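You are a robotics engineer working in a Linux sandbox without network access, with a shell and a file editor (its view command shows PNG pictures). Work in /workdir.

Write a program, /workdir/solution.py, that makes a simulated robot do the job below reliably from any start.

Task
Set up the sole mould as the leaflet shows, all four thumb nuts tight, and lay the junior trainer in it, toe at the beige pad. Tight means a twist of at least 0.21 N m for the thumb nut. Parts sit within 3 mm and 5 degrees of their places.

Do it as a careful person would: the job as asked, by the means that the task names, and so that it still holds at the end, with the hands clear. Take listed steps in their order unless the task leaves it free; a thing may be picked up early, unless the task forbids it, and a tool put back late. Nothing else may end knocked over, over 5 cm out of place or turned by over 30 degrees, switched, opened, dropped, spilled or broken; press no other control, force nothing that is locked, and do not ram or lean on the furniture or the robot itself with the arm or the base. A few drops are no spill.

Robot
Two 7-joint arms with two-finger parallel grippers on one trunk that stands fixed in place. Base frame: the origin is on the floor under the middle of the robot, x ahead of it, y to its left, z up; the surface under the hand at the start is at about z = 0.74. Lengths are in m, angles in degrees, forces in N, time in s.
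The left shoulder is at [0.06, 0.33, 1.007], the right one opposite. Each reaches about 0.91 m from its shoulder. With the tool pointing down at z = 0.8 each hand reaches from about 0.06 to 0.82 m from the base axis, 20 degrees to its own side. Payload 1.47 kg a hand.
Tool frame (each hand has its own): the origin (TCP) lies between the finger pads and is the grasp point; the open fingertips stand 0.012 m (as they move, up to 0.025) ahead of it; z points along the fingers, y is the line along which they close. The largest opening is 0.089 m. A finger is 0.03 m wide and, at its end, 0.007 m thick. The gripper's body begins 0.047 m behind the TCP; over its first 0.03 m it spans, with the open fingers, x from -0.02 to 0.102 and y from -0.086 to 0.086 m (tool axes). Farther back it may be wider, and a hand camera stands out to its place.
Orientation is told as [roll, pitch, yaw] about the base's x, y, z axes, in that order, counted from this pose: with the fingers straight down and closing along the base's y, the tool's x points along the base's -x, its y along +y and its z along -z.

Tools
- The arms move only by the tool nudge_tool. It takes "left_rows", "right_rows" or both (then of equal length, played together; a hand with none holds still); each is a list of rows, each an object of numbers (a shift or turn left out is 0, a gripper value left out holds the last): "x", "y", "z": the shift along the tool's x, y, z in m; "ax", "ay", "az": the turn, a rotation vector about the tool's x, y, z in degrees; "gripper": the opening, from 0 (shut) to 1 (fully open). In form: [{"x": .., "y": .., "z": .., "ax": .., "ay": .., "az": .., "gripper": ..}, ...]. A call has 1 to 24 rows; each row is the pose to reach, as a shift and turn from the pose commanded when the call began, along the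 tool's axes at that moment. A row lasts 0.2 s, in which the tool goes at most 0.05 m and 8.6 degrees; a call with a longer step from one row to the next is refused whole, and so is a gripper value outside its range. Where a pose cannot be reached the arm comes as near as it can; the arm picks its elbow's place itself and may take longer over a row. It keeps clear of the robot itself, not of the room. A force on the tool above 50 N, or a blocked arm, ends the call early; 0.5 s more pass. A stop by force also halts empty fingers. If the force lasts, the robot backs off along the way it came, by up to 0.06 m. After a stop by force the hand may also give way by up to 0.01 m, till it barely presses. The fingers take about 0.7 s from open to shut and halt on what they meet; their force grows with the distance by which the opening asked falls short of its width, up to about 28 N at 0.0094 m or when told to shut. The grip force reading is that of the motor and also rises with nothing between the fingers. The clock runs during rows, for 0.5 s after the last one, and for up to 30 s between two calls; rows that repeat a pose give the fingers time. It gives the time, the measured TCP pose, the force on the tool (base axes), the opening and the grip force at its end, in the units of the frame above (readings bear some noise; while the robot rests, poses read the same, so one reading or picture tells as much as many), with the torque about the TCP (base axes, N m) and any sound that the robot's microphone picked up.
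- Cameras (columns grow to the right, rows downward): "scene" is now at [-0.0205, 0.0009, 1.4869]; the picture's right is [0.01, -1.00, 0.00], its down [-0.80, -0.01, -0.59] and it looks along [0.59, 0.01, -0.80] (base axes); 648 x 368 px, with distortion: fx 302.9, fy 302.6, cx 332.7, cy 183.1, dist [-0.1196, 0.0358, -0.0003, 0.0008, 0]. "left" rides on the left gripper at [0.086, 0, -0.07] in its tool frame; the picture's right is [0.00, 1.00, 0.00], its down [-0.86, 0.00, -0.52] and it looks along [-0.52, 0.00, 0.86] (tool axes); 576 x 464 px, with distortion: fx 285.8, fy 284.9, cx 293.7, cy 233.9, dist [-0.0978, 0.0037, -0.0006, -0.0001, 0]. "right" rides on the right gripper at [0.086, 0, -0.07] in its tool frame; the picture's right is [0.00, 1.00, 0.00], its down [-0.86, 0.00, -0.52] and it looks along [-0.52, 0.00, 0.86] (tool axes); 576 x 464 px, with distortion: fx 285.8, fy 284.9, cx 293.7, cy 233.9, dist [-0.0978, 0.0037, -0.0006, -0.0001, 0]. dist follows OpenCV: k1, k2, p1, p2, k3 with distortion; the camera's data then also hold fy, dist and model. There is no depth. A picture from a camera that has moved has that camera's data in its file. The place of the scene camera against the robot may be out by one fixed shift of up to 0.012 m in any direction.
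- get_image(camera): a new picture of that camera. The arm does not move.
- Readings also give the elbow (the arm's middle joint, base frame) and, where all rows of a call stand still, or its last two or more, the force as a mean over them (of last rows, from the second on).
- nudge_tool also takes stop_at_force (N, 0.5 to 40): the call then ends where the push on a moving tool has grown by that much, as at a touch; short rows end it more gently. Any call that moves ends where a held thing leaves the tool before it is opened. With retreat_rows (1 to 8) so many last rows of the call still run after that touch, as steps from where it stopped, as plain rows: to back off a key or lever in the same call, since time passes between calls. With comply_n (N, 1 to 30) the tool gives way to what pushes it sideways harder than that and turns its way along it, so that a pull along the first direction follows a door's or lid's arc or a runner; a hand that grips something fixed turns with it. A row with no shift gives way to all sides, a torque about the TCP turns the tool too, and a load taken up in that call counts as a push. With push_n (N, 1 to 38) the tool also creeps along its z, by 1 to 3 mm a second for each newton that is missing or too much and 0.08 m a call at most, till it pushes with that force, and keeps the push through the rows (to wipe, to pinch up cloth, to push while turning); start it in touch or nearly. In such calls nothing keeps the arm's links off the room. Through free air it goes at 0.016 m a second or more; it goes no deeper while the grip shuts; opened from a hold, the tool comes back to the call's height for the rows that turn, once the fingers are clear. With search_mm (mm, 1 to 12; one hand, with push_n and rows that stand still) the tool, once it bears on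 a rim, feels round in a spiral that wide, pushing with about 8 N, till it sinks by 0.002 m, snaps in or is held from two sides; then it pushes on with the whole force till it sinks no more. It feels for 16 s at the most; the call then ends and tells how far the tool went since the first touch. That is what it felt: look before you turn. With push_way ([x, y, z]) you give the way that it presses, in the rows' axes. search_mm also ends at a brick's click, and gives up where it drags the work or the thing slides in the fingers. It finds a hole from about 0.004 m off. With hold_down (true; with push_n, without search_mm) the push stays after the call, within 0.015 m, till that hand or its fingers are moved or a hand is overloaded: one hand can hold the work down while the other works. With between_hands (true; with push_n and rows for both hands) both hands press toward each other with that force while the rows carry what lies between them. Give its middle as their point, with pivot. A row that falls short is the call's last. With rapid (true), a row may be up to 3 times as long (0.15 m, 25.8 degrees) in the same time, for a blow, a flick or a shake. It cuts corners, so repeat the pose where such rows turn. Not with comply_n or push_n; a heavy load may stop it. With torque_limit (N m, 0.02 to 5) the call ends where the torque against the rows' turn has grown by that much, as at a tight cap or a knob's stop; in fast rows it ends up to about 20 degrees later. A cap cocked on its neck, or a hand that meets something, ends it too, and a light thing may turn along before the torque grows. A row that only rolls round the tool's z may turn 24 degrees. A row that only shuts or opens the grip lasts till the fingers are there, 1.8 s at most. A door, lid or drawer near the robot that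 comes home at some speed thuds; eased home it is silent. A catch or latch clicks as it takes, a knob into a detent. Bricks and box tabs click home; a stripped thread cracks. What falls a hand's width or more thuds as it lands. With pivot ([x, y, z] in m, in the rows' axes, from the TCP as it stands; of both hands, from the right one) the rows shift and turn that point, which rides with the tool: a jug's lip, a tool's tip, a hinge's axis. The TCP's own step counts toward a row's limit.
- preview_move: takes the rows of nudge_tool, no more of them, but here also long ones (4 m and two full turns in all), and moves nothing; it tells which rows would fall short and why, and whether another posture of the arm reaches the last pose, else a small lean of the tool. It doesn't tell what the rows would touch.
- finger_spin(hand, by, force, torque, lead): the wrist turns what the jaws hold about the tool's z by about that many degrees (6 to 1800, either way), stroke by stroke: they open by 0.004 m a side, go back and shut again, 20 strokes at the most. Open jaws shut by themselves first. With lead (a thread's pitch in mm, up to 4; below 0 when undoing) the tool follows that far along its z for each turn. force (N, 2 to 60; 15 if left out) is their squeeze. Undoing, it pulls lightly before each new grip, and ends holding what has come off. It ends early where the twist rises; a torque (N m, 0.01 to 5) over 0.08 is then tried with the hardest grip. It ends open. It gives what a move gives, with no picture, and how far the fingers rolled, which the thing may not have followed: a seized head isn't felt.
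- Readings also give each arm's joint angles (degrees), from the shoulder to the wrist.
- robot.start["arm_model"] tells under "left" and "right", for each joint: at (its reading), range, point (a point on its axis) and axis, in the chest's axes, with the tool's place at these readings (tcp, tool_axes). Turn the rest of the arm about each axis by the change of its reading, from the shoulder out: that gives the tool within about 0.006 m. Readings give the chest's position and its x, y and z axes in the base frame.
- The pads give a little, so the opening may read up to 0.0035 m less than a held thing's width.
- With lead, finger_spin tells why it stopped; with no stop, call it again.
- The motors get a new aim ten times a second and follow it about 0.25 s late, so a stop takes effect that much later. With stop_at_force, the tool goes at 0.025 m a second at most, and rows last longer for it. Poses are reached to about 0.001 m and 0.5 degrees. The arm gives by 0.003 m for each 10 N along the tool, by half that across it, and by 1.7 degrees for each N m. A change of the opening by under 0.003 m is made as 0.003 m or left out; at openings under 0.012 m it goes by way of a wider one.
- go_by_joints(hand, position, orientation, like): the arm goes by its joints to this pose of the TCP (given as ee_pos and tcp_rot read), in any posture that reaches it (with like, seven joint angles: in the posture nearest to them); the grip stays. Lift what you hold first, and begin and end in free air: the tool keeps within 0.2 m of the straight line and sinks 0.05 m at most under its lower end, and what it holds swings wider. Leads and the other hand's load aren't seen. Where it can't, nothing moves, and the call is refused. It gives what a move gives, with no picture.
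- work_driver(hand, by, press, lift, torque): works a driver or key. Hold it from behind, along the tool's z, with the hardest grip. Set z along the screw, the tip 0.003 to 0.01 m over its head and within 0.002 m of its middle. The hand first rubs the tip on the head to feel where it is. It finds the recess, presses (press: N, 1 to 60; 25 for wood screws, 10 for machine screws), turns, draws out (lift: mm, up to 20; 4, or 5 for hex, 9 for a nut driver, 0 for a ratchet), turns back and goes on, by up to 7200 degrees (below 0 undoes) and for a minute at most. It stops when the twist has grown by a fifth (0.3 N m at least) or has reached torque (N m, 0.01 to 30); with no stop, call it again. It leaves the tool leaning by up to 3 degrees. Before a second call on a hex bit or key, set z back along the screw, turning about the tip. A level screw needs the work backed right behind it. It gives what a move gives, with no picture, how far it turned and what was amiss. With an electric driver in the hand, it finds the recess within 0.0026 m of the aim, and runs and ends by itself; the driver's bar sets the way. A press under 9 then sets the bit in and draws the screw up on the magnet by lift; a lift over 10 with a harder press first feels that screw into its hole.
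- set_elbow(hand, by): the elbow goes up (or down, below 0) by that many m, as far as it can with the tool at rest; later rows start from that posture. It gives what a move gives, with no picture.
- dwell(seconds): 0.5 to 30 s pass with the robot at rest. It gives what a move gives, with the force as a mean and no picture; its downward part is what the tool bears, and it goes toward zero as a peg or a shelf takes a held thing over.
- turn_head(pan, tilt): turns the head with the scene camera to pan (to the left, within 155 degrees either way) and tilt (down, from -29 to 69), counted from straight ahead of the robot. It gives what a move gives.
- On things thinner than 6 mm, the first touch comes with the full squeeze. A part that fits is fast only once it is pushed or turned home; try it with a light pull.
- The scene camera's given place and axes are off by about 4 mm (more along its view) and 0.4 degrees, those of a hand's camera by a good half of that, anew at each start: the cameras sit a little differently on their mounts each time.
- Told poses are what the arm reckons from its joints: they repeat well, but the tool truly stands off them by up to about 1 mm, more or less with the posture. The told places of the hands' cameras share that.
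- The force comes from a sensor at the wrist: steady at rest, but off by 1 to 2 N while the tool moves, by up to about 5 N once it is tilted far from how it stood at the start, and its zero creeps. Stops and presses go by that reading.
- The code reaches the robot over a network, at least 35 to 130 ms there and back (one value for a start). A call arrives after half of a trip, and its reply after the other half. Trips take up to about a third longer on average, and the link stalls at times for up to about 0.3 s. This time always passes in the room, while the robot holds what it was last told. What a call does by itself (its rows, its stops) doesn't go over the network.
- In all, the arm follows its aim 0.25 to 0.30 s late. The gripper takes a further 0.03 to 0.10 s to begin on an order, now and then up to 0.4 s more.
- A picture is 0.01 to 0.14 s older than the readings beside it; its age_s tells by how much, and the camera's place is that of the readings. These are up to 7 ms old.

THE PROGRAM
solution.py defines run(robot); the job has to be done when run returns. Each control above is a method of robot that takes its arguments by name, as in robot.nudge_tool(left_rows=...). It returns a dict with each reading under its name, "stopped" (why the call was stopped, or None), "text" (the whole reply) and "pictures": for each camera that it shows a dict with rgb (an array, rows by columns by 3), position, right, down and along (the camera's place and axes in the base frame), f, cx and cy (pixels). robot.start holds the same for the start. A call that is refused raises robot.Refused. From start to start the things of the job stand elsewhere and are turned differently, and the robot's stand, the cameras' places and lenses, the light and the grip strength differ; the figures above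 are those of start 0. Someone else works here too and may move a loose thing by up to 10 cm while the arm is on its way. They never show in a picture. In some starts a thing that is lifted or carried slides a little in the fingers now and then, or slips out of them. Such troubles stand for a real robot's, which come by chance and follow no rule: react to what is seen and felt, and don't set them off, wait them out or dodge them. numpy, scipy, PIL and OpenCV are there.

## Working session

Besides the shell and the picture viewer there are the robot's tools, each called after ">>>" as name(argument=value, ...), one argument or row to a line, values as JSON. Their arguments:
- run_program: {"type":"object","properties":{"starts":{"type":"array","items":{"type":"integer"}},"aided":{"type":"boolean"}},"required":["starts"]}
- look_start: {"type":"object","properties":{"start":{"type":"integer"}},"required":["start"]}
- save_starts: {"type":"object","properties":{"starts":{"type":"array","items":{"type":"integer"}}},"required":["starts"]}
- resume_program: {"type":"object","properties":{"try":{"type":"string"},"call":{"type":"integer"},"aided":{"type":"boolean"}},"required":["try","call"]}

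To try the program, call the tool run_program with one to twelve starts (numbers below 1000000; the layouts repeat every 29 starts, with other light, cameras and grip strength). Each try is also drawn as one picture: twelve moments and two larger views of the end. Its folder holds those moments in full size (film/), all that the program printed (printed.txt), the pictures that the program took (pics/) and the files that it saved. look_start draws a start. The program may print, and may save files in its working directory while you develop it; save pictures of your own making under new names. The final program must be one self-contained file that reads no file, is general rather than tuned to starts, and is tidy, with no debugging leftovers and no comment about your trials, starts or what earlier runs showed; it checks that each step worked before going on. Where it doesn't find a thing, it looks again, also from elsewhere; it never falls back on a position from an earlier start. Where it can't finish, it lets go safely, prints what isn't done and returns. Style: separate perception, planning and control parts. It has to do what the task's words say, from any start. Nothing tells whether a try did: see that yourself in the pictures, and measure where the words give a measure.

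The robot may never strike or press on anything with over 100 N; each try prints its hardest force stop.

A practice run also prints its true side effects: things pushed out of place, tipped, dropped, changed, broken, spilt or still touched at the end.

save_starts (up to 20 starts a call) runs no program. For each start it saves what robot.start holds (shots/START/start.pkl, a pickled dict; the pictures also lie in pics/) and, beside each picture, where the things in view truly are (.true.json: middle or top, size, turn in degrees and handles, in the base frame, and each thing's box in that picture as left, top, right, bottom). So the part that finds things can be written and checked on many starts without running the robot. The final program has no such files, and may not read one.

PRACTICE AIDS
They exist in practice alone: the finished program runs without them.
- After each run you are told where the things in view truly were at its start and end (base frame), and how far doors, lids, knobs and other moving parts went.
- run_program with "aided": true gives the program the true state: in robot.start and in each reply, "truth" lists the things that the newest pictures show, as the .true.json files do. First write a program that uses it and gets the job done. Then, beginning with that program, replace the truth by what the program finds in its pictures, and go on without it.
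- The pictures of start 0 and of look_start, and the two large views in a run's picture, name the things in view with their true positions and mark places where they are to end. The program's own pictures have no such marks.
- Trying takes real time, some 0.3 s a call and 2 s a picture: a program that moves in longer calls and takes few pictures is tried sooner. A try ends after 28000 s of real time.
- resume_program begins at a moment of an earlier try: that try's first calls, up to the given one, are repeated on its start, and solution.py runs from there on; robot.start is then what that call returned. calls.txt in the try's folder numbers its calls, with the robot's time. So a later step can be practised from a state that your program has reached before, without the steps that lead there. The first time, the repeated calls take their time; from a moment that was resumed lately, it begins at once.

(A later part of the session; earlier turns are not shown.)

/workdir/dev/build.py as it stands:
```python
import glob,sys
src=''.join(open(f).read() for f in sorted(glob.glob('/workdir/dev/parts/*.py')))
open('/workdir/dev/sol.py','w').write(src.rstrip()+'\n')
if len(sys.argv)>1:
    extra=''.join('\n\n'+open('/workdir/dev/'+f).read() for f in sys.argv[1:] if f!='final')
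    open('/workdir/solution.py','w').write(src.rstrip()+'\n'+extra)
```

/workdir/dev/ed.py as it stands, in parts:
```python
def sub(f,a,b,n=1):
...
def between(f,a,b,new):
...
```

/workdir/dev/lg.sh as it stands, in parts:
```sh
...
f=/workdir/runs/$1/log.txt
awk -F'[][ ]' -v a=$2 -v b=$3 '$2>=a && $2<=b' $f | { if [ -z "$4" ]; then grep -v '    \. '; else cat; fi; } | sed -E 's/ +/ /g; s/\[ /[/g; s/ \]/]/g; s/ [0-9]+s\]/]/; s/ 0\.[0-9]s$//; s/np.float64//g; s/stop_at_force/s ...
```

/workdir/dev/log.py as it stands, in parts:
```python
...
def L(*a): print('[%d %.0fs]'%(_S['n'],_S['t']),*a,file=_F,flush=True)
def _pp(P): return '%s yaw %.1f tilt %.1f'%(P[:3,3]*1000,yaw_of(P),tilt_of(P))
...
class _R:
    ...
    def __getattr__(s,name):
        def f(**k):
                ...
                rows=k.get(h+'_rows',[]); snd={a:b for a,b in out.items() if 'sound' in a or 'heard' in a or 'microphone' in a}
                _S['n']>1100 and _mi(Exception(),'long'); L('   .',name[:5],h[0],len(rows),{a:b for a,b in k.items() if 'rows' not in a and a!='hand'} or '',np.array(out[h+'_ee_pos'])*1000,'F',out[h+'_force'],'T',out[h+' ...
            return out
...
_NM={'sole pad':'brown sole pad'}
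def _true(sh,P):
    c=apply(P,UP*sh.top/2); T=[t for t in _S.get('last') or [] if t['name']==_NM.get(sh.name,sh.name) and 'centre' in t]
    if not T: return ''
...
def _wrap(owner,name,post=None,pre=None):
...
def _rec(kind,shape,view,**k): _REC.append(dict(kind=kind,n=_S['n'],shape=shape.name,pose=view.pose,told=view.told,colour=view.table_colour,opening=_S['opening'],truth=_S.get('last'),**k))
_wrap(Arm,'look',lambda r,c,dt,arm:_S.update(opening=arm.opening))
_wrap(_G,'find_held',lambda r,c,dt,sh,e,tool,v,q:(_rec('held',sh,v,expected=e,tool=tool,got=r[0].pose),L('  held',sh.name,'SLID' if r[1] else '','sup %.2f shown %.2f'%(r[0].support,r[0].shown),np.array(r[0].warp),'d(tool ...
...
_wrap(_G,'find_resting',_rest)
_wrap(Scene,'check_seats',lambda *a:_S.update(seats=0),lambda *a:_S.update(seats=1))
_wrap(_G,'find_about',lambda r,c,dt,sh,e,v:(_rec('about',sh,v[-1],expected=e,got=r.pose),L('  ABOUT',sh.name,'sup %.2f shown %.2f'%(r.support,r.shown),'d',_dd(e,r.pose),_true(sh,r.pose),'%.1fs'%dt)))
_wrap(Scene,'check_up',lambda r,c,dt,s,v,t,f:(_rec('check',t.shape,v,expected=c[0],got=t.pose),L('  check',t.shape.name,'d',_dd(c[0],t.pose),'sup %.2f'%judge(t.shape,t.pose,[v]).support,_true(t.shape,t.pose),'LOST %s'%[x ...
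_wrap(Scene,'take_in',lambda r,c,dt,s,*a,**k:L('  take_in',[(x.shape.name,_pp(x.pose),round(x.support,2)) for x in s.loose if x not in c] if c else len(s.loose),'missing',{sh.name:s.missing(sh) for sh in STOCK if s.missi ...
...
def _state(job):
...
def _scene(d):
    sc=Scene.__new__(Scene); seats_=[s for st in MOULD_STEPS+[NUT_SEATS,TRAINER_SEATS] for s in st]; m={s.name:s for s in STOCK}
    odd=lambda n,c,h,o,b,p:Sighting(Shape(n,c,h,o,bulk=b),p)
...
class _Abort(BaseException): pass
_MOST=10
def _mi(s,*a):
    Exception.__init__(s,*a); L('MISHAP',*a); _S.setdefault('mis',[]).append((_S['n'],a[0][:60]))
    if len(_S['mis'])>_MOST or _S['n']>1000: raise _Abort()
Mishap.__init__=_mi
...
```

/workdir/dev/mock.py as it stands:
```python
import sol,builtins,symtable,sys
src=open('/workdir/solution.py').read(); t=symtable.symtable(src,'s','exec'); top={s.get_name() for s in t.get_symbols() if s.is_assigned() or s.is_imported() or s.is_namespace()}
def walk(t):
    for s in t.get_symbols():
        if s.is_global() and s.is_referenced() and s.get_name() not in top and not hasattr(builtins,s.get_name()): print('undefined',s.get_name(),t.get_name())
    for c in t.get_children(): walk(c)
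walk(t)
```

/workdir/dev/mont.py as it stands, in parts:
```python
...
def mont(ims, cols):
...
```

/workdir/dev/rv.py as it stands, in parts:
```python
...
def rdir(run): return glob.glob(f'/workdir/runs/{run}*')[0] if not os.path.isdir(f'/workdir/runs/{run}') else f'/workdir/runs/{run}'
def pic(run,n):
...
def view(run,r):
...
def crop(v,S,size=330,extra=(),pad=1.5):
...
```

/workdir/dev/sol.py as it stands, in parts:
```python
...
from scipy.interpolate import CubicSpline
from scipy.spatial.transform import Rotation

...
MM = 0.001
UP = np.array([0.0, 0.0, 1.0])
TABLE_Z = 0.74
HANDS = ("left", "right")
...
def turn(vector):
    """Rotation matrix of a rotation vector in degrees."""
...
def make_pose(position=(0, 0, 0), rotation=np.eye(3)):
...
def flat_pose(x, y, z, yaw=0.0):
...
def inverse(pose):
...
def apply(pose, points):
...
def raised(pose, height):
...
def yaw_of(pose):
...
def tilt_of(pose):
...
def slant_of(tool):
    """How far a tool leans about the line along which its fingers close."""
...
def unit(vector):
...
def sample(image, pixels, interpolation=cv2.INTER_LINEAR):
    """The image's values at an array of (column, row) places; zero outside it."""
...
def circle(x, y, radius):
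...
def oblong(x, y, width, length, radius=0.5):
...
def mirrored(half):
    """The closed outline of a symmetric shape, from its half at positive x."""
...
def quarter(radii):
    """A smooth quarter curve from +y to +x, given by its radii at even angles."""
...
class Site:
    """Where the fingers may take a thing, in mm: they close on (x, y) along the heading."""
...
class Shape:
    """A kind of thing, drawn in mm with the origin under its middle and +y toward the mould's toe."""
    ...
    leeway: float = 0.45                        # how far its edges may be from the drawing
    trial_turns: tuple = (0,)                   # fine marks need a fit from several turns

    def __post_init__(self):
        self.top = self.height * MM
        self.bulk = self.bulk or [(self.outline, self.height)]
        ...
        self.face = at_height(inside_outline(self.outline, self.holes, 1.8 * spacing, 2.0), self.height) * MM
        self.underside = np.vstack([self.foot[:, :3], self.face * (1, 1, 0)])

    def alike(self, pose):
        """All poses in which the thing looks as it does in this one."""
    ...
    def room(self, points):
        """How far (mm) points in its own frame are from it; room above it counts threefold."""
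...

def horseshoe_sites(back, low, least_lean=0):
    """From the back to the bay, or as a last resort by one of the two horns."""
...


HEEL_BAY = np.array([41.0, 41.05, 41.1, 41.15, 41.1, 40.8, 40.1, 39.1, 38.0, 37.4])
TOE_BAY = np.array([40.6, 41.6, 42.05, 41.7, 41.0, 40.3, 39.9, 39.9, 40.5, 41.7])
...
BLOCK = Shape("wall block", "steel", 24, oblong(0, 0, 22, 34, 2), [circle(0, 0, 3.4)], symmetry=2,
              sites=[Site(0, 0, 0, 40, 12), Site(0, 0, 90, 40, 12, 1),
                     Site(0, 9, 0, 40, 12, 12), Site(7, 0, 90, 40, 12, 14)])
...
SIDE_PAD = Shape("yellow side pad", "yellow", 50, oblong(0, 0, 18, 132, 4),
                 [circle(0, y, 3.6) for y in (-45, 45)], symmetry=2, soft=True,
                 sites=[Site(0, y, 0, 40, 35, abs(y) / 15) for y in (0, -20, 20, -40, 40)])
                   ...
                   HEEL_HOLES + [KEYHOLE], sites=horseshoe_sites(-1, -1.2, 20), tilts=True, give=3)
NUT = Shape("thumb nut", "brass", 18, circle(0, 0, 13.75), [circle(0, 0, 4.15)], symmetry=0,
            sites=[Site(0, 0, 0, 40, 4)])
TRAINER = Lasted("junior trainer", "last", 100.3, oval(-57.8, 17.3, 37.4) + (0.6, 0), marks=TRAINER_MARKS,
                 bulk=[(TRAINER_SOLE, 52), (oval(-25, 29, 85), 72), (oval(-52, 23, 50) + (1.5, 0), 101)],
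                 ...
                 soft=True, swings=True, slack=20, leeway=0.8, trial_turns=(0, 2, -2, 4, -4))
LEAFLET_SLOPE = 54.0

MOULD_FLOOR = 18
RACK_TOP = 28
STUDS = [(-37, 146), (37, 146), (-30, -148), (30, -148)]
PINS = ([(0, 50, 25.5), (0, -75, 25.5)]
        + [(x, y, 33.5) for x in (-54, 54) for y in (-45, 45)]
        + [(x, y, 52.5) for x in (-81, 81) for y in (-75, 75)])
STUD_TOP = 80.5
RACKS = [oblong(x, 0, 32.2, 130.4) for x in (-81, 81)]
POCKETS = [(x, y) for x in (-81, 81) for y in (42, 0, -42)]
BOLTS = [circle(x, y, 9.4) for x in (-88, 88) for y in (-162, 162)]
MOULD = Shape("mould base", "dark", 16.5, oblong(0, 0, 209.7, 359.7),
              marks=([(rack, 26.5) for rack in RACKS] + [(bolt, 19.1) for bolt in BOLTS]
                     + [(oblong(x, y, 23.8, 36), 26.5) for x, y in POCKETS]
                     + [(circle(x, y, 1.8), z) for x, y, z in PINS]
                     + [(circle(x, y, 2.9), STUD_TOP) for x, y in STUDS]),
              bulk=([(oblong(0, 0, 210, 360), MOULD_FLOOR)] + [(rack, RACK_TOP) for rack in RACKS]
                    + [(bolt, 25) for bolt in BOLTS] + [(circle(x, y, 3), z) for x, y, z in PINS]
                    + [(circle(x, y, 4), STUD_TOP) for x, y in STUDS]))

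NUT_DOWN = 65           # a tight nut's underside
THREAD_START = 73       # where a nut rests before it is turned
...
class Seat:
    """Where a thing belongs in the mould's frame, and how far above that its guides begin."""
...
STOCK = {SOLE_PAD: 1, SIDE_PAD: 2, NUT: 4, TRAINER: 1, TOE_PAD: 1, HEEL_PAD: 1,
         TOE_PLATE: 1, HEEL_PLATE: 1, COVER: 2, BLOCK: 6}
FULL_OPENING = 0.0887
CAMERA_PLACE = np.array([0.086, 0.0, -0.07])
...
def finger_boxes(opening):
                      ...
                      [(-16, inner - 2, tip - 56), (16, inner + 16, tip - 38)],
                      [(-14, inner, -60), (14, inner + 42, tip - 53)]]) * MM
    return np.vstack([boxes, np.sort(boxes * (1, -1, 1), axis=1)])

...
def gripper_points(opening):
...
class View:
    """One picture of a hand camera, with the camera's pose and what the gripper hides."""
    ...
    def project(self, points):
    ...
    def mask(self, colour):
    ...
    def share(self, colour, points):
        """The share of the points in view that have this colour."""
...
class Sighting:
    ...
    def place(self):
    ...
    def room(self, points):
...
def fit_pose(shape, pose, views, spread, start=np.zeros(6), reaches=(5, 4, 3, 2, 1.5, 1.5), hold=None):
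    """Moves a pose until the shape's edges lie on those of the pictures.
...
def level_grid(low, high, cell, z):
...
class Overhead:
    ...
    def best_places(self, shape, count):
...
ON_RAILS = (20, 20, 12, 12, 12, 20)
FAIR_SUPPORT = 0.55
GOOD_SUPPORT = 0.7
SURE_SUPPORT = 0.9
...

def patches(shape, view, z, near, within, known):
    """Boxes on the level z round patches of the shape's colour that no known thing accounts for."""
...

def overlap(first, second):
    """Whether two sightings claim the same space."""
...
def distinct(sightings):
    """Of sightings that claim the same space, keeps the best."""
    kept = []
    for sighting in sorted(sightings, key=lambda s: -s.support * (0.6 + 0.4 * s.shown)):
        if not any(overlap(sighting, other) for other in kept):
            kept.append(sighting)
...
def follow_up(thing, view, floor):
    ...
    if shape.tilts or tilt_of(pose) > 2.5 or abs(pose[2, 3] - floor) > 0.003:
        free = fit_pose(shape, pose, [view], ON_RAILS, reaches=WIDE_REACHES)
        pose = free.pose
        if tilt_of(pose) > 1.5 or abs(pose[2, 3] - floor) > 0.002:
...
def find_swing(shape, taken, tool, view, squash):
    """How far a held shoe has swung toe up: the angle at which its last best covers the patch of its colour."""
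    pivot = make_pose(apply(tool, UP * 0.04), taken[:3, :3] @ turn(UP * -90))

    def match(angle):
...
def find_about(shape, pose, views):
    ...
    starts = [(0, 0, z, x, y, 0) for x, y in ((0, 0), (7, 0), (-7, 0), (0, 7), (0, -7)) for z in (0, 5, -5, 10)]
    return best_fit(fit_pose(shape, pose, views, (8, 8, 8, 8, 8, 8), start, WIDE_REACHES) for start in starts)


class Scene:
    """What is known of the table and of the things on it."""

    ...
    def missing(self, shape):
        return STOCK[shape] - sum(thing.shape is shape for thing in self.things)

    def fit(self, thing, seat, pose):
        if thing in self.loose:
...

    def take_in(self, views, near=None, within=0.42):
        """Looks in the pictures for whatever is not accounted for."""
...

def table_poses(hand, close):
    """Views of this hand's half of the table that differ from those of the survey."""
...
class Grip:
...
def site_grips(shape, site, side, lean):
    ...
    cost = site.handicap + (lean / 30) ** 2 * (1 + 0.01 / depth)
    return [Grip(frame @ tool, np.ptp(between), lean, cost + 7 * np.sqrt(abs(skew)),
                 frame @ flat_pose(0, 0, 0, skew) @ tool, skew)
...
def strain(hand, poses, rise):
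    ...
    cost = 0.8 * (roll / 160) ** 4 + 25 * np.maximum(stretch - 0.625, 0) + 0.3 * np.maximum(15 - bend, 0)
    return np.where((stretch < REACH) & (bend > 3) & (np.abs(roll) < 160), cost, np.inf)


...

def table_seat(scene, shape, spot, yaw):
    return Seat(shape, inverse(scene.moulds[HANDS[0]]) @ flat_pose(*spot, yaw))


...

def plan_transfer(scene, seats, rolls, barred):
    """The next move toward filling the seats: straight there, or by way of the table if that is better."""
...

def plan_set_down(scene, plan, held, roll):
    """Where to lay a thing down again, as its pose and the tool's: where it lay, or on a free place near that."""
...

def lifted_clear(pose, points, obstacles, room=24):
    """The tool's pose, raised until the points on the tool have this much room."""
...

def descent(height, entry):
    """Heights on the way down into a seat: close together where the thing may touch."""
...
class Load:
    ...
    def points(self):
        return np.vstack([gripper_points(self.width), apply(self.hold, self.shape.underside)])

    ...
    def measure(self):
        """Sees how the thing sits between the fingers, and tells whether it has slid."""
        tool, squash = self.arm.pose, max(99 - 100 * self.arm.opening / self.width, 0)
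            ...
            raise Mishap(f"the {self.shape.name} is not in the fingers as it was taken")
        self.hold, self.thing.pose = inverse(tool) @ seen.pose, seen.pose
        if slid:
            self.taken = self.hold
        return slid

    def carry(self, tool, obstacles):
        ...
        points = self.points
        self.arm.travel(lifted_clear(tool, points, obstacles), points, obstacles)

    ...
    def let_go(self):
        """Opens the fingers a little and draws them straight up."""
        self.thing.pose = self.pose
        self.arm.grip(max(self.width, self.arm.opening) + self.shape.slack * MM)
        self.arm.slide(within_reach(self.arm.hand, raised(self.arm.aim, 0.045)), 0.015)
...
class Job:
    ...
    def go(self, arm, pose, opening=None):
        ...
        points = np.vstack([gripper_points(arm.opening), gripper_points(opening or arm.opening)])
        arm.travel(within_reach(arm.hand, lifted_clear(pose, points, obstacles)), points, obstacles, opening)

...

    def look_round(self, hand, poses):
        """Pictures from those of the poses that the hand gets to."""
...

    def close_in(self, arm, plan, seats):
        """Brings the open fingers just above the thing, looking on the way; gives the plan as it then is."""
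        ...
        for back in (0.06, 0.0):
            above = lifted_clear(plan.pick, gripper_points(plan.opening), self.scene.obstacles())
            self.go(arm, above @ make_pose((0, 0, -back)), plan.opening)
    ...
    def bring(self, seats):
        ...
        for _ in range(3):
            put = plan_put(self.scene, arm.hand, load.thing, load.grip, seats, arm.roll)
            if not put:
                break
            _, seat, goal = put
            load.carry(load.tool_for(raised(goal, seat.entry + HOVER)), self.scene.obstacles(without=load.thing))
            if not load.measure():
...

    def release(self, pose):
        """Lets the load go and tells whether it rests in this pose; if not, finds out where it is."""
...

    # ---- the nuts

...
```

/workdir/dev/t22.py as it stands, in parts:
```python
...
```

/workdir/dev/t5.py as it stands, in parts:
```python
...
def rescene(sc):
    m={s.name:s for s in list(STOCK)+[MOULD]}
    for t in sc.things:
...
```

View /workdir/tmp/a.png

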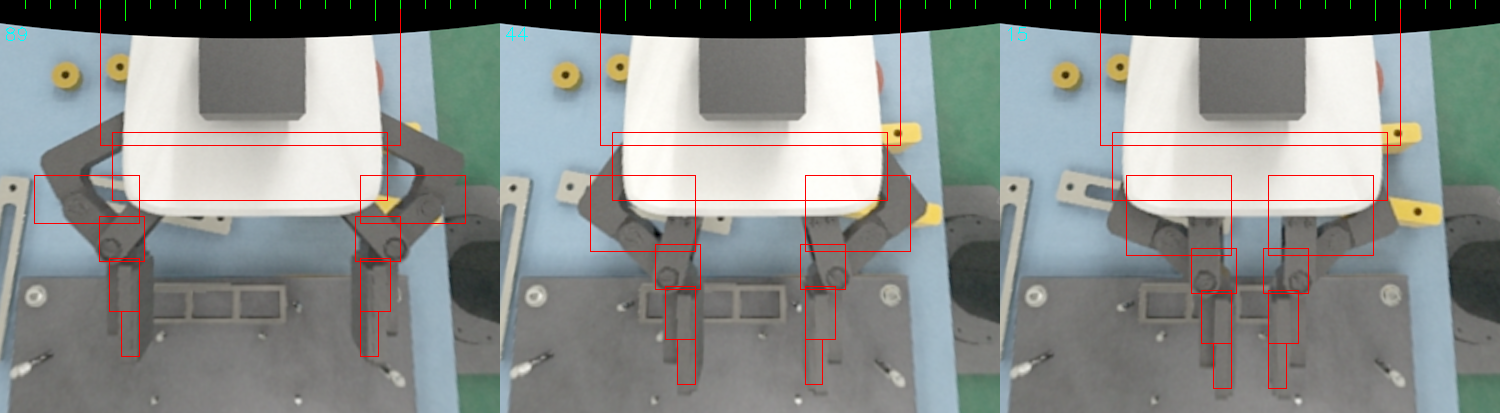

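```bash
cd /workdir/dev; cp -r parts parts_021; cat ed.py; cat > /tmp/e80.py <<'E'
from ed import *
# ---- models
sub('b','''                      [(-14, inner, -60), (14, inner + 42, tip - 53)]]) * MM''',
'''                      [(-14, inner, -60), (14, inner + 30, tip - 52)],
                      [(-14, inner + 25, -80), (14, 53.5 + 0.75 * inner, tip - 62)]]) * MM''')
sub('b','''    trial_turns: tuple = (0,)                   # fine marks need a fit from several turns
''','''    trial_turns: tuple = (0,)                   # fine marks need a fit from several turns
    righted: "Shape" = None                     # what a quarter turn makes of a thing that has fallen over
    righted_axes: tuple = None                  # the directions that are then +y and up
''')
sub('b','''        self.underside = np.vstack([self.foot[:, :3], self.face * (1, 1, 0)])
''','''        self.hull = np.vstack([self.foot[:, :3], self.face * (1, 1, 0), self.edges[:, :3]])
        self.middle = UP * max(top for _, top in self.bulk) / 2 * MM
        self.kind = self.righted.kind if self.righted else self

    @property
    def righting(self):
        """The frame of the righted shape in this one's."""
        ahead, up = self.righted_axes
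        return make_pose(self.middle, np.column_stack([np.cross(ahead, up), ahead, up])) @ make_pose(-self.righted.middle)
''')
sub('b','''def horseshoe_sites(''','''class Rolled(Shape):
    """A round thing on its side, with its axis along y: its contours depend on where the eye is."""

    def __post_init__(self):
        super().__post_init__()
        x, _, _, dx, dy, _ = self.edges.T
        radius = np.where(self.edges[:, 1] > NUT_NECK * MM - 1e-4, NUT_RADIUS, HUB_RADIUS) * MM
        rise = np.sqrt(np.maximum(radius ** 2 - x ** 2, 0)) * (np.abs(dx) > 0.5)
        self.edges[:, 2] += rise
        self.edges[:, 3:] = unit(np.column_stack([dx * rise, dy * (rise == 0), -dx * x * (rise > 0)]))

    def edges_from(self, eye, aloft=False):
        toward = turn((0, np.degrees(np.arctan2(eye[0], eye[2] - self.top)), 0))
        return np.hstack([(self.edges[:, :3] - UP * self.top) @ toward.T + UP * self.top, self.edges[:, 3:] @ toward.T])


def horseshoe_sites(''')
sub('b','''NUT = Shape("thumb nut", "brass", 18, circle(0, 0, 13.75), [circle(0, 0, 4.15)], symmetry=0,
            sites=[Site(0, 0, 0, 40, 4)])
''','''NUT = Shape("thumb nut", "brass", 18, circle(0, 0, NUT_RADIUS), [circle(0, 0, 4.15)], symmetry=0,
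            sites=[Site(0, 0, 0, 40, 4)])
''')
sub('b','''HEEL_BAY = ''','''NUT_RADIUS, HUB_RADIUS, NUT_NECK = 13.75, 8.5, -3.0
HEEL_BAY = ''')
sub('b','''LEAFLET_SLOPE = 54.0
''','''LEAFLET_SLOPE = 54.0

X, Y, Z = np.eye(3)
BLOCK_ON_SIDE = Shape("wall block on its side", "steel", 22, oblong(0, 0, 24, 34), symmetry=2,
                      sites=[Site(x, 0, 90, 40, 6, x / 10) for x in (0, 4)], righted=BLOCK, righted_axes=(Y, X))
BLOCK_ON_END = Shape("wall block on its end", "steel", 34, oblong(0, 0, 22, 24), symmetry=2,
                     sites=[Site(0, y, 0, 40, 14, y / 10) for y in (0, 4)], righted=BLOCK, righted_axes=(Z, Y))
PAD_ON_END = Shape("yellow side pad on its end", "yellow", 132, oblong(0, 0, 18, 50), symmetry=2, soft=True,
                   sites=[Site(0, 5, 0, 40, 108)], slack=10, righted=SIDE_PAD, righted_axes=(Z, Y))
PAD_ON_SIDE = Shape("yellow side pad on its side", "yellow", 18, oblong(0, 0, 50, 130), symmetry=2, soft=True,
                    sites=[Site(0, y, 0, 60, 2, y / 20) for y in (0, 20)], slack=10, leeway=1.2,
                    righted=PAD_ON_END, righted_axes=(X, Y))
NUT_ON_SIDE = Rolled("thumb nut on its side", "brass", NUT_RADIUS,
                     mirrored([(NUT_RADIUS, 9), (NUT_RADIUS, NUT_NECK), (HUB_RADIUS, NUT_NECK), (HUB_RADIUS, -9)]),
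                     bulk=[(oblong(0, 0, 2 * NUT_RADIUS, 18), 2 * NUT_RADIUS)],
                     sites=[Site(0, y, 0, 40, 4, y / 10) for y in (3, 6)], righted=NUT, righted_axes=(Z, Y))
NUT_ON_HEAD = Shape("thumb nut upside down", "brass", 12, NUT.outline, symmetry=0, bulk=NUT.bulk,
                    marks=[(NUT.holes[0], 18), (circle(0, 0, HUB_RADIUS), 18)],
                    sites=[Site(0, y, 0, 40, 1.5, abs(y) / 10) for y in (0, 3, -3)],
                    righted=NUT_ON_SIDE, righted_axes=(-Z, Y))
FALLEN_OVER = [BLOCK_ON_SIDE, BLOCK_ON_END, PAD_ON_SIDE, NUT_ON_SIDE, NUT_ON_HEAD]
''')
# ---- perception
between('c','def patches(','def overlap(','''def patches(shape, view, floor, near, within, known):
    """Boxes round patches of the shape's colour, at the level of its top, that no known thing accounts for."""
    cell = 0.004
    grid = level_grid(near - within - shape.radius, near + within + shape.radius, cell, floor + shape.top)
    coloured = sample(view.mask(shape.colour), view.project(grid)) > 0.5
    for thing in known:
        coloured[coloured] = thing.room(grid[coloured] - UP * (shape.top + 0.012 * shape.tilts)) > 0
    labels = cv2.connectedComponents(cv2.dilate(coloured.astype(np.uint8), np.ones((3, 3), np.uint8)))[1]
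    least = 0.3 * cv2.contourArea(shape.outline.astype(np.float32)) * (MM / cell) ** 2
    margin = 0.012 + np.linalg.norm(shape.face[:, :2].mean(0))
    for label in np.nonzero(np.bincount(labels[coloured]) > least)[0]:
        places = grid[coloured & (labels == label), :2]
        yield places.min(0) - margin, places.max(0) + margin


def likely_poses(shape, view, count, near, within, floor, known):
    """Level poses on the floor, or for a plate on rails, in which the shape matches the picture best."""
    floor = floor + 0.012 * shape.tilts
    cell = np.clip(shape.radius / 32, 0.0012, 0.004)
    places = []
    for low, high in patches(shape, view, floor, near[:2], within, known):
        places += Overhead(view, shape.colour, floor + shape.top, low, high, cell).best_places(shape, count + 1)
    return [flat_pose(x, y, floor, yaw) for _, x, y, yaw in sorted(places, reverse=True)[:count + 2]]


def credible(sightings, views, known, least):
    """The distinct sightings that have their colour and this much support, and are none of the known things."""
    for sighting in sightings:
        face = apply(sighting.pose, sighting.shape.face)
        sighting.support *= min(1.0, max(view.share(sighting.shape.colour, face) for view in views) / 0.6)
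    return distinct([sighting for sighting in sightings if sighting.support > least and sighting.shown > 0.55
                     and not any(overlap(sighting, thing) for thing in known)])


def detect(shape, view, count=1, near=None, within=0.42, floor=TABLE_Z, known=(), least=GOOD_SUPPORT):
    """Finds up to so many things of this shape that stand on the floor, best first."""
    near = view.pose[:3, 3] if near is None else near
    sightings = [settle(shape, pose, [view]) for pose in likely_poses(shape, view, count, near, within, floor, known)]
    return credible([s for s in sightings if np.linalg.norm((s.place - near)[:2]) < within],
                    [view], known, least)[:count]


''')
sub('c','''    """Of sightings that claim the same space, keeps the best."""
    kept = []
    for sighting in sorted(sightings, key=lambda s: -s.support * (0.6 + 0.4 * s.shown)):
''','''    """Of sightings that claim the same space, keeps the best; one that explains more marks is better."""
    def merit(sighting):
        marks = len(sighting.shape.holes + sighting.shape.marks)
        return sighting.support * (0.6 + 0.4 * sighting.shown) + 0.1 * min(marks, 2)

    kept = []
    for sighting in sorted(sightings, key=merit, reverse=True):
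''')
sub('c','''        free = fit_pose(shape, pose, [view], ON_RAILS, reaches=WIDE_REACHES)
''','''        free = fit_pose(shape, pose, [view], ON_RAILS if shape.tilts else (20, 20, 1, 1, 1, 20), reaches=WIDE_REACHES)
''')
sub('c','''    pivot = make_pose(apply(tool, UP * 0.04), taken[:3, :3] @ turn(UP * -90))
''','''    if tool[:3, 0] @ taken[:3, 1] > 0:      # from over the toe, the gripper hides the last
        return 0
    pivot = make_pose(apply(tool, UP * 0.04), taken[:3, :3] @ turn(UP * -90))
''')
sub('c','''class Scene:
''','''def find_lost(kind, views, near, known, guess=None):
    """From views at several angles, a thing near this point, whichever way up and whatever it lies on."""
    def likely(floors):
        shapes = [kind] + [shape for shape in FALLEN_OVER if shape.kind is kind]
        return [(shape, pose) for shape, view, floor in itertools.product(shapes, views, floors)
                for pose in likely_poses(shape, view, 1, near, 0.25, TABLE_Z + floor, known)]

    found = credible([settle(shape, pose, views) for shape, pose in likely([0])], views, known, FAIR_SUPPORT)
    if not found or found[0].support < 0.85:
        rough = [fit_pose(shape, pose, views, ASKEW, reaches=WIDE_REACHES) for shape, pose in likely(FLOORS)]
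        rough = sorted((s for s in rough if credible([s], views, known, 0.2)), key=lambda s: -s.support)[:8]
        askew = [find_about(s.shape, s.pose, views) for s in rough + [guess] * bool(guess)]
        found = distinct(found + credible(askew, views, known, FAIR_SUPPORT))
    return found[0] if found else None


class Scene:
''')
sub('c','''fit_pose(shape, pose, views, (8, 8, 8, 8, 8, 8), start''','''fit_pose(shape, pose, views, ASKEW, start''')
sub('c','''FAIR_SUPPORT = 0.55
''','''ASKEW = (8, 8, 8, 8, 8, 8)
FLOORS = (0.004, 0.021, 0.037, 0.053, 0.069)      # above the table; a thing may fall on the mould or on other parts
FAIR_SUPPORT = 0.55
''')
sub('c','''sum(thing.shape is shape for thing in self.things)''','''sum(thing.shape.kind is shape for thing in self.things)''')
between('c','    def fit(self, thing','    def take_in(','''    def empty(self, seats, hand):
        """The seats that are still empty, once the things that rest in them count as fitted."""
        for seat in seats:
            pose = self.moulds[hand] @ seat.pose
            for thing in self.loose:
                if thing.shape is seat.shape and stray(seat.shape, thing.pose, pose) < 0.0045:
                    self.loose.remove(thing)
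                    thing.pose, self.fitted[seat] = pose, thing
                    break
        return [seat for seat in seats if seat not in self.fitted]

''')
# ---- planner
between('e','def table_poses(','LEANS = ','''STATIONS = [np.array([x, y, TABLE_Z]) for x in (0.45, 0.76) for y in (-0.54, -0.27, 0.0, 0.27, 0.54)]

''')
sub('e','''    return [Grip(frame @ tool,''','''    if shape.swings and (frame @ tool)[1, 0] > 0:       # its swing shows only from over the heel
        cost += 4
    return [Grip(frame @ tool,''')
sub('e','''    return np.where((stretch < REACH) & (bend > 3) & (np.abs(roll) < 160), cost, np.inf)
''','''    askew, downward = np.abs(poses[..., 2, 1]), -poses[..., 2, 2]
    fine = (stretch < REACH) & (bend > 3) & (np.abs(roll) < 160) & (askew < 0.7) & (downward > 0.35)
    return np.where(fine, cost + 3 * askew ** 2, np.inf)
''')
sub('e','''def table_seat(scene, shape, spot, yaw):
    return Seat(shape, inverse(scene.moulds[HANDS[0]]) @ flat_pose(*spot, yaw))
''','''def table_seat(scene, shape, spot, yaw, lie=np.eye(4)):
    return Seat(shape, inverse(scene.moulds[HANDS[0]]) @ flat_pose(*spot, yaw) @ lie)
''')
between('e','def plan_transfer(','def plan_set_down(','''def plan_righting(scene, thing, rolls, barred):
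    """A plan that lays a thing which has fallen over on a free place, turned by a quarter."""
    shape, near = thing.shape, np.array([0.55, np.copysign(0.3, thing.place[1]), TABLE_Z])
    yaws = table_yaws(shape.righted) if shape.symmetry == 2 == shape.righted.symmetry else range(0, 360, 30)
    for spot in itertools.islice(free_spots(scene, thing, near), 12):
        seats = [table_seat(scene, shape, spot, yaw, inverse(shape.righting)) for yaw in yaws]
        if plan := plan_direct(scene, [thing], seats, rolls, barred):
            return plan
    return None


def plan_delivery(scene, things, seats, rolls, barred):
    """The best move that brings an upright thing nearer to a seat: straight there, or by way of the table."""
    plans = [plan_direct(scene, things, seats, rolls, barred)]
    if not plans[0] or plans[0].cost > 9:
        plans += [plan_relay(scene, thing, seats, rolls, barred) for thing in things]
    return min(filter(None, plans), key=lambda plan: plan.cost, default=None)


def plan_transfer(scene, seats, rolls, barred):
    """The next move toward filling the seats; what has fallen over or on the mould comes first."""
    things = [thing for thing in scene.loose if thing.shape.kind is seats[0].shape]
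    upright = [thing for thing in things if not thing.shape.righted]
    in_the_way = [thing for thing in upright if scene.fixtures[0].room(thing.place[None] * (1, 1, 0)) == 0]
    plans = itertools.chain((plan_righting(scene, thing, rolls, barred) for thing in things if thing.shape.righted),
                            (plan_delivery(scene, some, seats, rolls, barred) for some in (in_the_way, upright) if some))
    return next(filter(None, plans), None)


''')
between('e','def lifted_clear(','def descent(','''def lifted_clear(hand, pose, points, obstacles, room=24):
    """The tool's pose, raised within reach until the points on the tool have this much room."""
    while room_for(apply(within_reach(hand, pose), points), obstacles) < room:
        pose = raised(pose, 0.004)
    return within_reach(hand, pose)


def route(hand, start, goal, roll, points, obstacles):
    """Rows from start to goal that rise once, no sooner and no higher than the points on the tool need."""
    def climb(rows):
        z = -np.inf
        for row in rows:
            z = lifted_clear(hand, raised(row, max(z - row[2, 3], 0)), points, obstacles, room=36)[2, 3]
            yield z

    rows = [start] + sweep(hand, [start, goal], roll)
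    heights = maximum_filter1d(np.minimum(list(climb(rows)), list(climb(rows[::-1]))[::-1]), 3)
    over = [within_reach(hand, raised(row, z - row[2, 3])) for row, z in zip(rows, heights)]
    return sweep(hand, [start, over[0], *over, over[-1], goal], roll)


''')
sub('a','''from scipy.spatial''','''from scipy.ndimage import maximum_filter1d
from scipy.spatial''')
# ---- control
sub('f','apply(self.hold, self.shape.underside)','apply(self.hold, self.shape.hull)')
sub('f','''        """Sees how the thing sits between the fingers, and tells whether it has slid."""''','''        """Sees how the thing sits between the fingers, and tells whether it has slid far."""''')
sub('f','''        self.hold, self.thing.pose = inverse(tool) @ seen.pose, seen.pose
        if slid:
            self.taken = self.hold
        return slid
''','''        far = stray(self.shape, seen.pose, self.pose) > 0.004
        self.hold, self.thing.pose = inverse(tool) @ seen.pose, seen.pose
        if slid:
            self.taken = self.hold
        return far
''')
sub('f','lifted_clear(tool, points, obstacles)','lifted_clear(self.arm.hand, tool, points, obstacles)')
sub('f','''        self.thing.pose = self.pose
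        self.arm.grip(max(''','''        self.arm.grip(max(''')
# ---- job
sub('g','within_reach(arm.hand, lifted_clear(pose, points, obstacles))','lifted_clear(arm.hand, pose, points, obstacles)')
sub('g','lifted_clear(plan.pick, gripper_points','lifted_clear(arm.hand, plan.pick, gripper_points')
between('g','    def look_round(','    def close_in(','''    def look_round(self, point):
        """Pictures of the point from several sides, as far as the nearer hand gets there."""
        hand, views = HANDS[int(point[1] < 0)], []
        for pose in search_poses(hand, point):
            arm = self.use(hand)
            with suppress(Mishap):
                self.go(arm, pose, FULL_OPENING)
            views.append(arm.look())
        return views

    def search(self, kind, last_seen=None):
        """Looks for missing things of this kind: where one was last seen, then all over the table."""
        scene, points = self.scene, STATIONS
        if last_seen:
            points = [last_seen.place * (1, 1, 0) + UP * TABLE_Z]
            points += sorted(STATIONS, key=lambda station: np.linalg.norm(station - last_seen.place))
        for point in itertools.takewhile(lambda _: scene.missing(kind), points):
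            views = self.look_round(point)
            while scene.missing(kind) and (thing := find_lost(kind, views, point, scene.things, last_seen)):
                scene.loose.append(thing)

    # ---- moving the parts

    def fill(self, step):
        """Brings things of one kind into all the seats of this step."""
        kind, barred, hand, last_seen = step[0].shape, set(), HANDS[0], None
        for _ in range(2 * len(step) + 12):
            self.search(kind, last_seen)
            empty = self.scene.empty(step, hand)
            if not empty:
                return
            rolls = {hand: arm.roll for hand, arm in self.arms.items()}
            plan = plan_transfer(self.scene, empty, rolls, barred) or plan_transfer(self.scene, empty, rolls, ())
            if not plan:
                raise Stuck(f"no {kind.name} was found that a hand can take")
            try:
                self.transfer(plan, empty if plan.seat in empty else [plan.seat], barred)
            except Mishap:
                self.empty_hand()
            hand, last_seen = plan.hand, plan.thing
        raise Stuck(f"a {kind.name} could not be put in")

    def transfer(self, plan, seats, barred):
        """One try at taking a thing to a seat; a grip that does not come off is barred."""
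        arm, way = self.use(plan.hand), (plan.hand, plan.thing, plan.grip)
        plan = self.close_in(arm, plan, seats)
        barred.add(way)
        if not plan:
            raise Mishap("there is no room for that grip")
        self.take(arm, plan)
        if plan.thing.shape.righted:
            self.lay_down(plan.goal @ plan.grip.pose)
            self.release(self.load.pose)
        else:
            seat, goal = self.bring(seats)
            self.load.insert(goal, seat.entry)
            self.release(goal)
        barred.discard(way)

''')
sub('g','''            put = plan_put(self.scene, arm.hand, load.thing, load.grip, seats, arm.roll)
            if not put:
''','''            put = plan_put(self.scene, arm.hand, load.thing, load.grip, seats, arm.roll)
            if not put and stray(load.shape, load.hold, inverse(load.plan.grip.pose)) < 0.005:
                put = 0, load.plan.seat, load.plan.goal
            if not put:
''')
between('g','    def release(','    # ---- the nuts','''    def lay_down(self, tool):
        """Takes the tool to this pose over the table, or until the load touches down."""
        load, arm = self.load, self.load.arm
        load.carry(tool, self.scene.obstacles(without=load.thing))
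        arm.feel(raised(arm.aim, tool[2, 3] - arm.aim[2, 3]), 0.004)

    def release(self, pose):
        """Lets the load go and sees whether it rests in this pose; if not, it counts as missing."""
        load, self.load = self.load, None
        thing, shape = load.thing, load.shape
        thing.pose = load.pose
        if shape.righted and tilt_of(pose) > 45:
            pose = min((alike @ shape.righting for alike in shape.alike(pose)), key=tilt_of)
            thing.shape, thing.pose = shape.righted, pose
        held = load.arm.gripping
        load.let_go()
        if seen := held and find_resting(thing.shape, pose, [load.arm.look()]):
            thing.pose = seen.pose
        else:
            self.scene.loose.remove(thing)

    def empty_hand(self):
        """Lays what the hand still holds on the table, or else notes that it has gone."""
        load = self.load
        if not load:
            return
        arm, pose = load.arm, load.pose
        arm.grip(0)
        if arm.gripping:
            pose, tool = plan_set_down(self.scene, load.plan, load.grip, arm.roll)
            with suppress(Mishap):
                self.lay_down(tool)
        self.release(pose)

''')
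E
./py /tmp/e80.py; python3 build.py; python3 mock.py
```

```text
def sub(f,a,b,n=1):
    import glob
    p=glob.glob('/workdir/dev/parts/'+f+'_*')[0] if len(f)==1 else '/workdir/dev/'+f; s=open(p).read(); assert s.count(a)>=1,(f,a); assert n==0 or s.count(a)==n,(f,a,s.count(a)); open(p,'w').write(s.replace(a,b))
def between(f,a,b,new):
    import glob
    p=glob.glob('/workdir/dev/parts/'+f+'_*')[0] if len(f)==1 else '/workdir/dev/'+f; s=open(p).read(); assert s.count(a)==1,(a,s.count(a)); i=s.index(a); j=s.index(b,i+1) if b else len(s); open(p,'w').write(s[:i]+new+s[j:])
```

```bash
cd /workdir/dev; cat > /tmp/e81.py <<'E'
from ed import *
sub('g','''            self.lay_down(plan.goal @ plan.grip.pose)
            self.release(self.load.pose)
        else:
            seat, goal = self.bring(seats)
            self.load.insert(goal, seat.entry)
            self.release(goal)
''','''            goal = plan.goal
            self.lay_down(goal @ plan.grip.pose)
        else:
            seat, goal = self.bring(seats)
            self.load.insert(goal, seat.entry)
        self.release(goal)
''')
sub('g','''            self.search(kind, last_seen)
            empty =''','''            self.search(kind, last_seen)
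            if self.scene.missing(kind):
                raise Stuck(f"a {kind.name} was not found")
            empty =''')
sub('g','''raise Stuck(f"no {kind.name} was found that a hand can take")''','''raise Stuck(f"no hand can take the {kind.name}")''')
sub('log.py',"_wrap(Scene,'check_seats',lambda *a:_S.update(seats=0),lambda *a:_S.update(seats=1))\n",'')
between('log.py',"_wrap(_G,'find_about'","_wrap(Scene,'check_up'",'''def _lost(r,c,dt,kind,views,near,known,guess=None):
    _REC.append(dict(kind='lost',n=_S['n'],shape=kind.name,views=[dict(n=v.n,pose=v.pose,told=v.told,colour=v.table_colour,opening=v.opening,truth=v.truth) for v in views],near=near,state=_state(_S['job']),guess=guess and (guess.shape.name,guess.pose),got=r and (r.shape.name,r.pose)))
    _S['last']=sum((v.truth or [] for v in views),[])
    L('  LOST?',kind.name,*((r.shape.name,_pp(r.pose),'sup %.2f shown %.2f'%(r.support,r.shown),_true(r.shape,r.pose)) if r else ('not found near',near*1000)),'%.1fs'%dt)
_wrap(_G,'find_lost',_lost)
''')
sub('log.py',"_wrap(Arm,'look',lambda r,c,dt,arm:_S.update(opening=arm.opening))","_wrap(Arm,'look',lambda r,c,dt,arm:(_S.update(opening=arm.opening),r.__dict__.update(n=_S['n'],opening=arm.opening,truth=_S.get('last'))))")
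sub('log.py',"c=apply(P,UP*sh.top/2); T=[t for t in _S.get('last') or [] if t['name']==_NM.get(sh.name,sh.name)","c=apply(P,sh.middle); T=[t for t in _S.get('last') or [] if t['name']==_NM.get(sh.name,sh.kind.name)")
sub('log.py',"m={s.name:s for s in STOCK}","m={s.name:s for s in [*STOCK,*FALLEN_OVER,PAD_ON_END]}")
sub('log.py',"_S['n']>1100 and","_S['n']>_LONG and")
sub('log.py',"_S['n']>1000: raise","_S['n']>_LONG: raise")
sub('log.py',"_MOST=10\n","_MOST=10; _LONG=1200\n")
sub('rv.py',"list(STOCK)+[MOULD]","list(STOCK)+[MOULD,PAD_ON_END]+FALLEN_OVER")
E
./py /tmp/e81.py; python3 build.py; python3 mock.py; cat t5.py; cat mkres.py
```

```text
from t2 import *
def rescene(sc):
    m={s.name:s for s in list(STOCK)+[MOULD]}
    for t in sc.things:
        t.shape=m.get(t.shape.name,t.shape)
    return sc
def simulate(sc,say=True):
    out=[]
    for seats_ in MOULD_STEPS+[NUT_SEATS,TRAINER_SEATS]:
        open_=list(seats_)
        n=0
        while open_:
            t=time.time()
            p=plan_transfer(sc,open_,{'left':0,'right':0},set())
            if p is None or n>8:
                print('   NO PLAN',seats_[0].shape.name,[ (x.place*1000,round(yaw_of(x.pose)),round(tilt_of(x.pose))) for x in sc.loose if x.shape is seats_[0].shape]); 
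                for x in [x for x in sc.loose if x.shape is seats_[0].shape]:
                    sc.loose.remove(x); s=open_.pop(); x.pose=sc.moulds['left']@s.pose; sc.fitted[s]=x
                break
            n+=1
            relay=p.seat not in open_
            site=p.grip.skew
            if say or relay or p.cost>4: print('  %-16s %-5s site %d lean %3d cost %.1f open +%.0f pick %s roll %.0f->%.0f %s %.1fs'%(p.thing.shape.name,p.hand,site,p.grip.lean,p.cost,(p.opening-p.grip.width)*1000,(p.thing.place[:2]*1000).round(),posture(p.hand,p.pick)[2],posture(p.hand,p.goal@p.grip.pose)[2],'RELAY %s'%(p.goal[:2,3]*1000).round() if relay else '',time.time()-t))
            p.thing.pose=p.goal
            if not relay:
                sc.loose.remove(p.thing); sc.fitted[p.seat]=p.thing; open_.remove(p.seat)
        if seats_ is NUT_SEATS:
            for s in NUT_SEATS:
                t=time.time(); st=plan_strokes(sc,s)
                print('  strokes',[(x.hand,x.grip.lean,int(x.heading),int(x.length)) for x in st],'%.1fs'%(time.time()-t))
if __name__=='__main__':
  for s in sys.argv[1:]:
    sc=rescene(pickle.load(open(f'/workdir/tmp/scene{s}.pkl','rb'))); print('start',s)
    simulate(sc)
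# mkres.py RUN N : writes res.py, which restores the scene saved at or before call N in place of the survey
import sys,pickle,zlib,base64
ST=pickle.load(open(f'/workdir/runs/{sys.argv[1]}/states.pkl','rb')); k=max(x for x in ST if x<=int(sys.argv[2])); print('state of call',k)
open('res.py','w').write('''_RES=_pk.loads(_z.decompress(_b64.b64decode(%r)))
def _restore(self):
    self.scene,self.tight=_scene(_RES)
    for h,a in self.arms.items(): a.mount,a.table_colour=_RES['arms'][h]
Job.survey=_restore
'''%base64.b64encode(zlib.compress(pickle.dumps(ST[k]))))
```

```bash
cd /workdir/dev; cat > /tmp/q5.py <<'E'
from t22 import *; from t22 import _scene
run='021_start1'; ST=pickle.load(open(rdir(run)+'/states.pkl','rb')); ims=[]
for kind,hand,ns,k0,k1,near in ((BLOCK,'left',(122,124,126),107,107,(0.76,0.31)),(NUT,'right',(486,488,490),471,471,(0.74,-0.265))):
    d=ST[k0]; sc=_scene(d)[0]; mount,col=d['arms'][hand]
    T=min((t for t in sc.loose if t.shape is kind),key=lambda t:np.linalg.norm(t.place[:2]-((0.7927,0.362) if kind is BLOCK else (0.7415,-0.265)))); sc.loose.remove(T)
    V=[View(pic(run,n),FULL_OPENING,mount,col) for n in ns]
    print([ (v.pose[:3,3]*1000).round() for v in V])
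    t=time.time(); s=find_lost(kind,V,np.r_[near,TABLE_Z],sc.things); print(s.shape.name,s.place*1000,yaw_of(s.pose),tilt_of(s.pose),s.support,time.time()-t)
    ims+=[crop(v,[s],220,pad=2) for v in V]
    sc.loose.append(s)
    while s.shape.righted:
        t=time.time(); p=plan_righting(sc,s,{'left':0,'right':0},()); tool=p.goal@p.grip.pose
        print(p.hand,p.grip.lean,p.grip.skew,round(p.cost,1),p.goal[:3,3]*1000,'put slant',slant_of(tool),np.round(posture(p.hand,p.pick),2),np.round(posture(p.hand,tool),2),'%.1fs'%(time.time()-t))
        s.pose=min((a@s.shape.righting for a in s.shape.alike(p.goal)),key=tilt_of); s.shape=s.shape.righted; print(s.shape.name,s.place*1000,tilt_of(s.pose))
cv2.imwrite('/workdir/tmp/a.png',mont(ims,6))
E
./py /tmp/q5.py
```

```text
[array([ 757.,  313., 1085.]), array([ 773.,  272., 1062.]), array([ 772.,  353., 1062.])]
wall block on its side [757.02 301.37 740.  ] -1.7019011547963494 0.020387801244640253 0.8728070175438597 3.050828456878662Traceback (most recent call last):
  File "/tmp/q5.py", line 12, in <module>
    t=time.time(); p=plan_righting(sc,s,{'left':0,'right':0},()); tool=p.goal@p.grip.pose
                                                                       ^^^^^^
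AttributeError: 'NoneType' object has no attribute 'goal'
```

View /workdir/tmp/a.png

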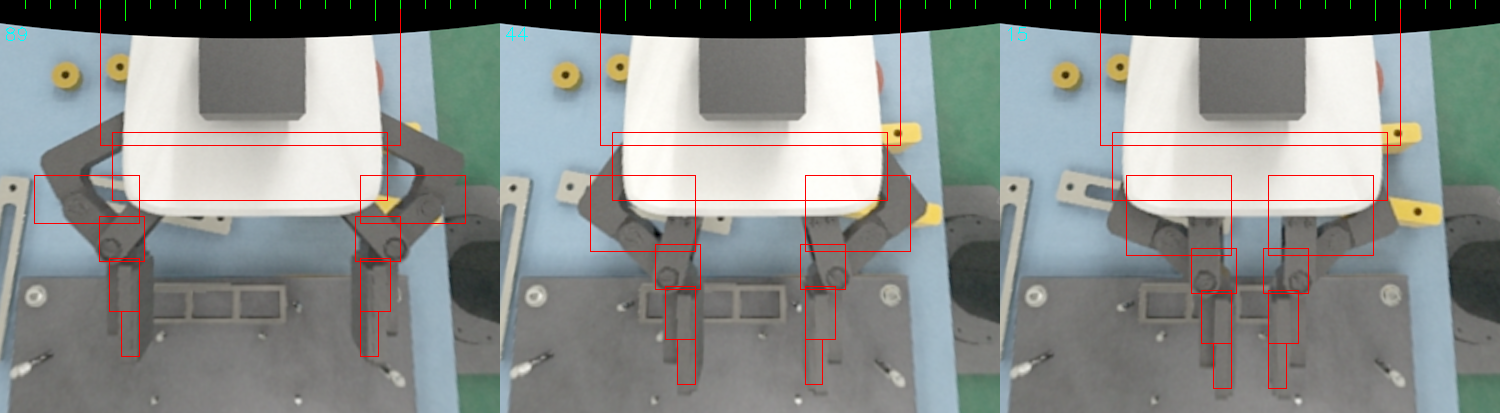

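```bash
cd /workdir/dev; cat > /tmp/q6.py <<'E'
from t22 import *; from t22 import _scene
run='021_start1'; ST=pickle.load(open(rdir(run)+'/states.pkl','rb'))
sc=_scene(ST[107])[0]
T=min((t for t in sc.loose if t.shape is BLOCK),key=lambda t:np.linalg.norm(t.place[:2]-(0.7927,0.362))); T.shape=BLOCK_ON_SIDE; T.pose=flat_pose(.757,.301,.74,-1.7)
spot=next(free_spots(sc,T,np.array([.55,.3,.74]))); print(spot)
seats_=[table_seat(sc,T.shape,spot,y,inverse(T.shape.righting)) for y in range(0,180,30)]
for g in grips(T.shape):
    if g.skew or abs(g.lean)<20: continue
    picks=np.array(T.shape.alike(T.pose))@g.approach; st=strain('left',picks,LIFT)
    G=np.array([x for _,x in seat_poses(sc,'left',seats_)])@g.pose; sp=strain('left',G,HOVER)
    print(g.lean,(g.pose[:3,3]*1000).round(),st.round(1),[np.round(take_room(sc,T,p,g)[0],1) for p in picks],'put',np.isfinite(sp).sum(),[ (round(slant_of(G[k])),round(min(apply(G[k],gripper_points(g.width))[:,2])*1000-740,1),float(put_room(sc,T,G[k],g.width))) for k in np.argsort(sp)[:2]])
for h,p in (('left',(0.55,0.3,0.74)),('left',(0.76,0.3,0.74))):
    for P in search_poses(h,np.array(p)):
        c=apply(P,CAMERA_PLACE)-p; print(c.round(3),np.degrees(np.arctan2(np.hypot(*c[:2]),c[2])).round())
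E
./py /tmp/q6.py | sed 's/np.float64//g' | cut -c1-150 | (head -22; tail -6)
```

```text
[0.52 0.28 0.74]
24 [ 7.  0. 35.] [inf  0.] [(0.0), (0.0)] put 3 [(-66, (-55.4), inf), (-66, (-55.4), inf)]
-24 [-7.  0. 35.] [inf inf] [(0.0), (0.0)] put 3 [(66, (-5.2), inf), (66, (-5.2), inf)]
32 [ 8.  0. 35.] [inf inf] [(0.0), (0.0)] put 4 [(-58, (-41.2), inf), (-58, (-41.2), inf)]
-32 [-8.  0. 35.] [inf inf] [(0.0), (0.0)] put 4 [(58, (-5.5), inf), (58, (-5.5), inf)]
40 [ 7.  0. 35.] [inf inf] [(1.4), (0.0)] put 4 [(-50, (-28.7), inf), (-50, (-28.7), inf)]
-40 [-7.  0. 35.] [inf inf] [(0.0), (1.4)] put 4 [(50, (-8.2), inf), (50, (-8.2), inf)]
48 [ 7.  0. 34.] [inf inf] [(inf), (0.0)] put 4 [(-42, (-14.5), inf), (-42, (-14.5), inf)]
-48 [-7.  0. 34.] [inf inf] [(inf), (inf)] put 4 [(42, (-9.6), inf), (42, (-9.6), inf)]
55 [ 6.  0. 33.] [inf inf] [(inf), (0.0)] put 4 [(-35, (-10.8), inf), (-35, (-10.8), inf)]
-55 [-6.  0. 33.] [inf inf] [(inf), (inf)] put 4 [(35, (-10.8), inf), (35, (-10.8), inf)]
24 [-7.  0. 35.] [ 0. inf] [(0.0), (0.0)] put 3 [(-66, (-55.4), inf), (-66, (-55.4), inf)]
-24 [ 7. -0. 35.] [inf inf] [(0.0), (0.0)] put 3 [(66, (-5.2), inf), (66, (-5.2), inf)]
32 [-8.  0. 35.] [inf inf] [(0.0), (0.0)] put 4 [(-58, (-41.2), inf), (-58, (-41.2), inf)]
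-32 [ 8. -0. 35.] [inf inf] [(0.0), (0.0)] put 4 [(58, (-5.5), inf), (58, (-5.5), inf)]
40 [-7.  0. 35.] [inf inf] [(0.0), (1.4)] put 4 [(-50, (-28.7), inf), (-50, (-28.7), inf)]
-40 [ 7. -0. 35.] [inf inf] [(1.4), (0.0)] put 4 [(50, (-8.2), inf), (50, (-8.2), inf)]
48 [-7.  0. 34.] [inf inf] [(0.0), (inf)] put 4 [(-42, (-14.5), inf), (-42, (-14.5), inf)]
-48 [ 7. -0. 34.] [inf inf] [(inf), (inf)] put 4 [(42, (-9.6), inf), (42, (-9.6), inf)]
55 [-6.  0. 33.] [inf inf] [(0.0), (inf)] put 4 [(-35, (-10.8), inf), (-35, (-10.8), inf)]
-55 [ 6. -0. 33.] [inf inf] [(inf), (inf)] put 4 [(35, (-10.8), inf), (35, (-10.8), inf)]
24 [11.  0. 35.] [inf  0.] [(0.0), (0.0)] put 3 [(-66, (-51.4), inf), (-66, (-51.4), inf)]
```

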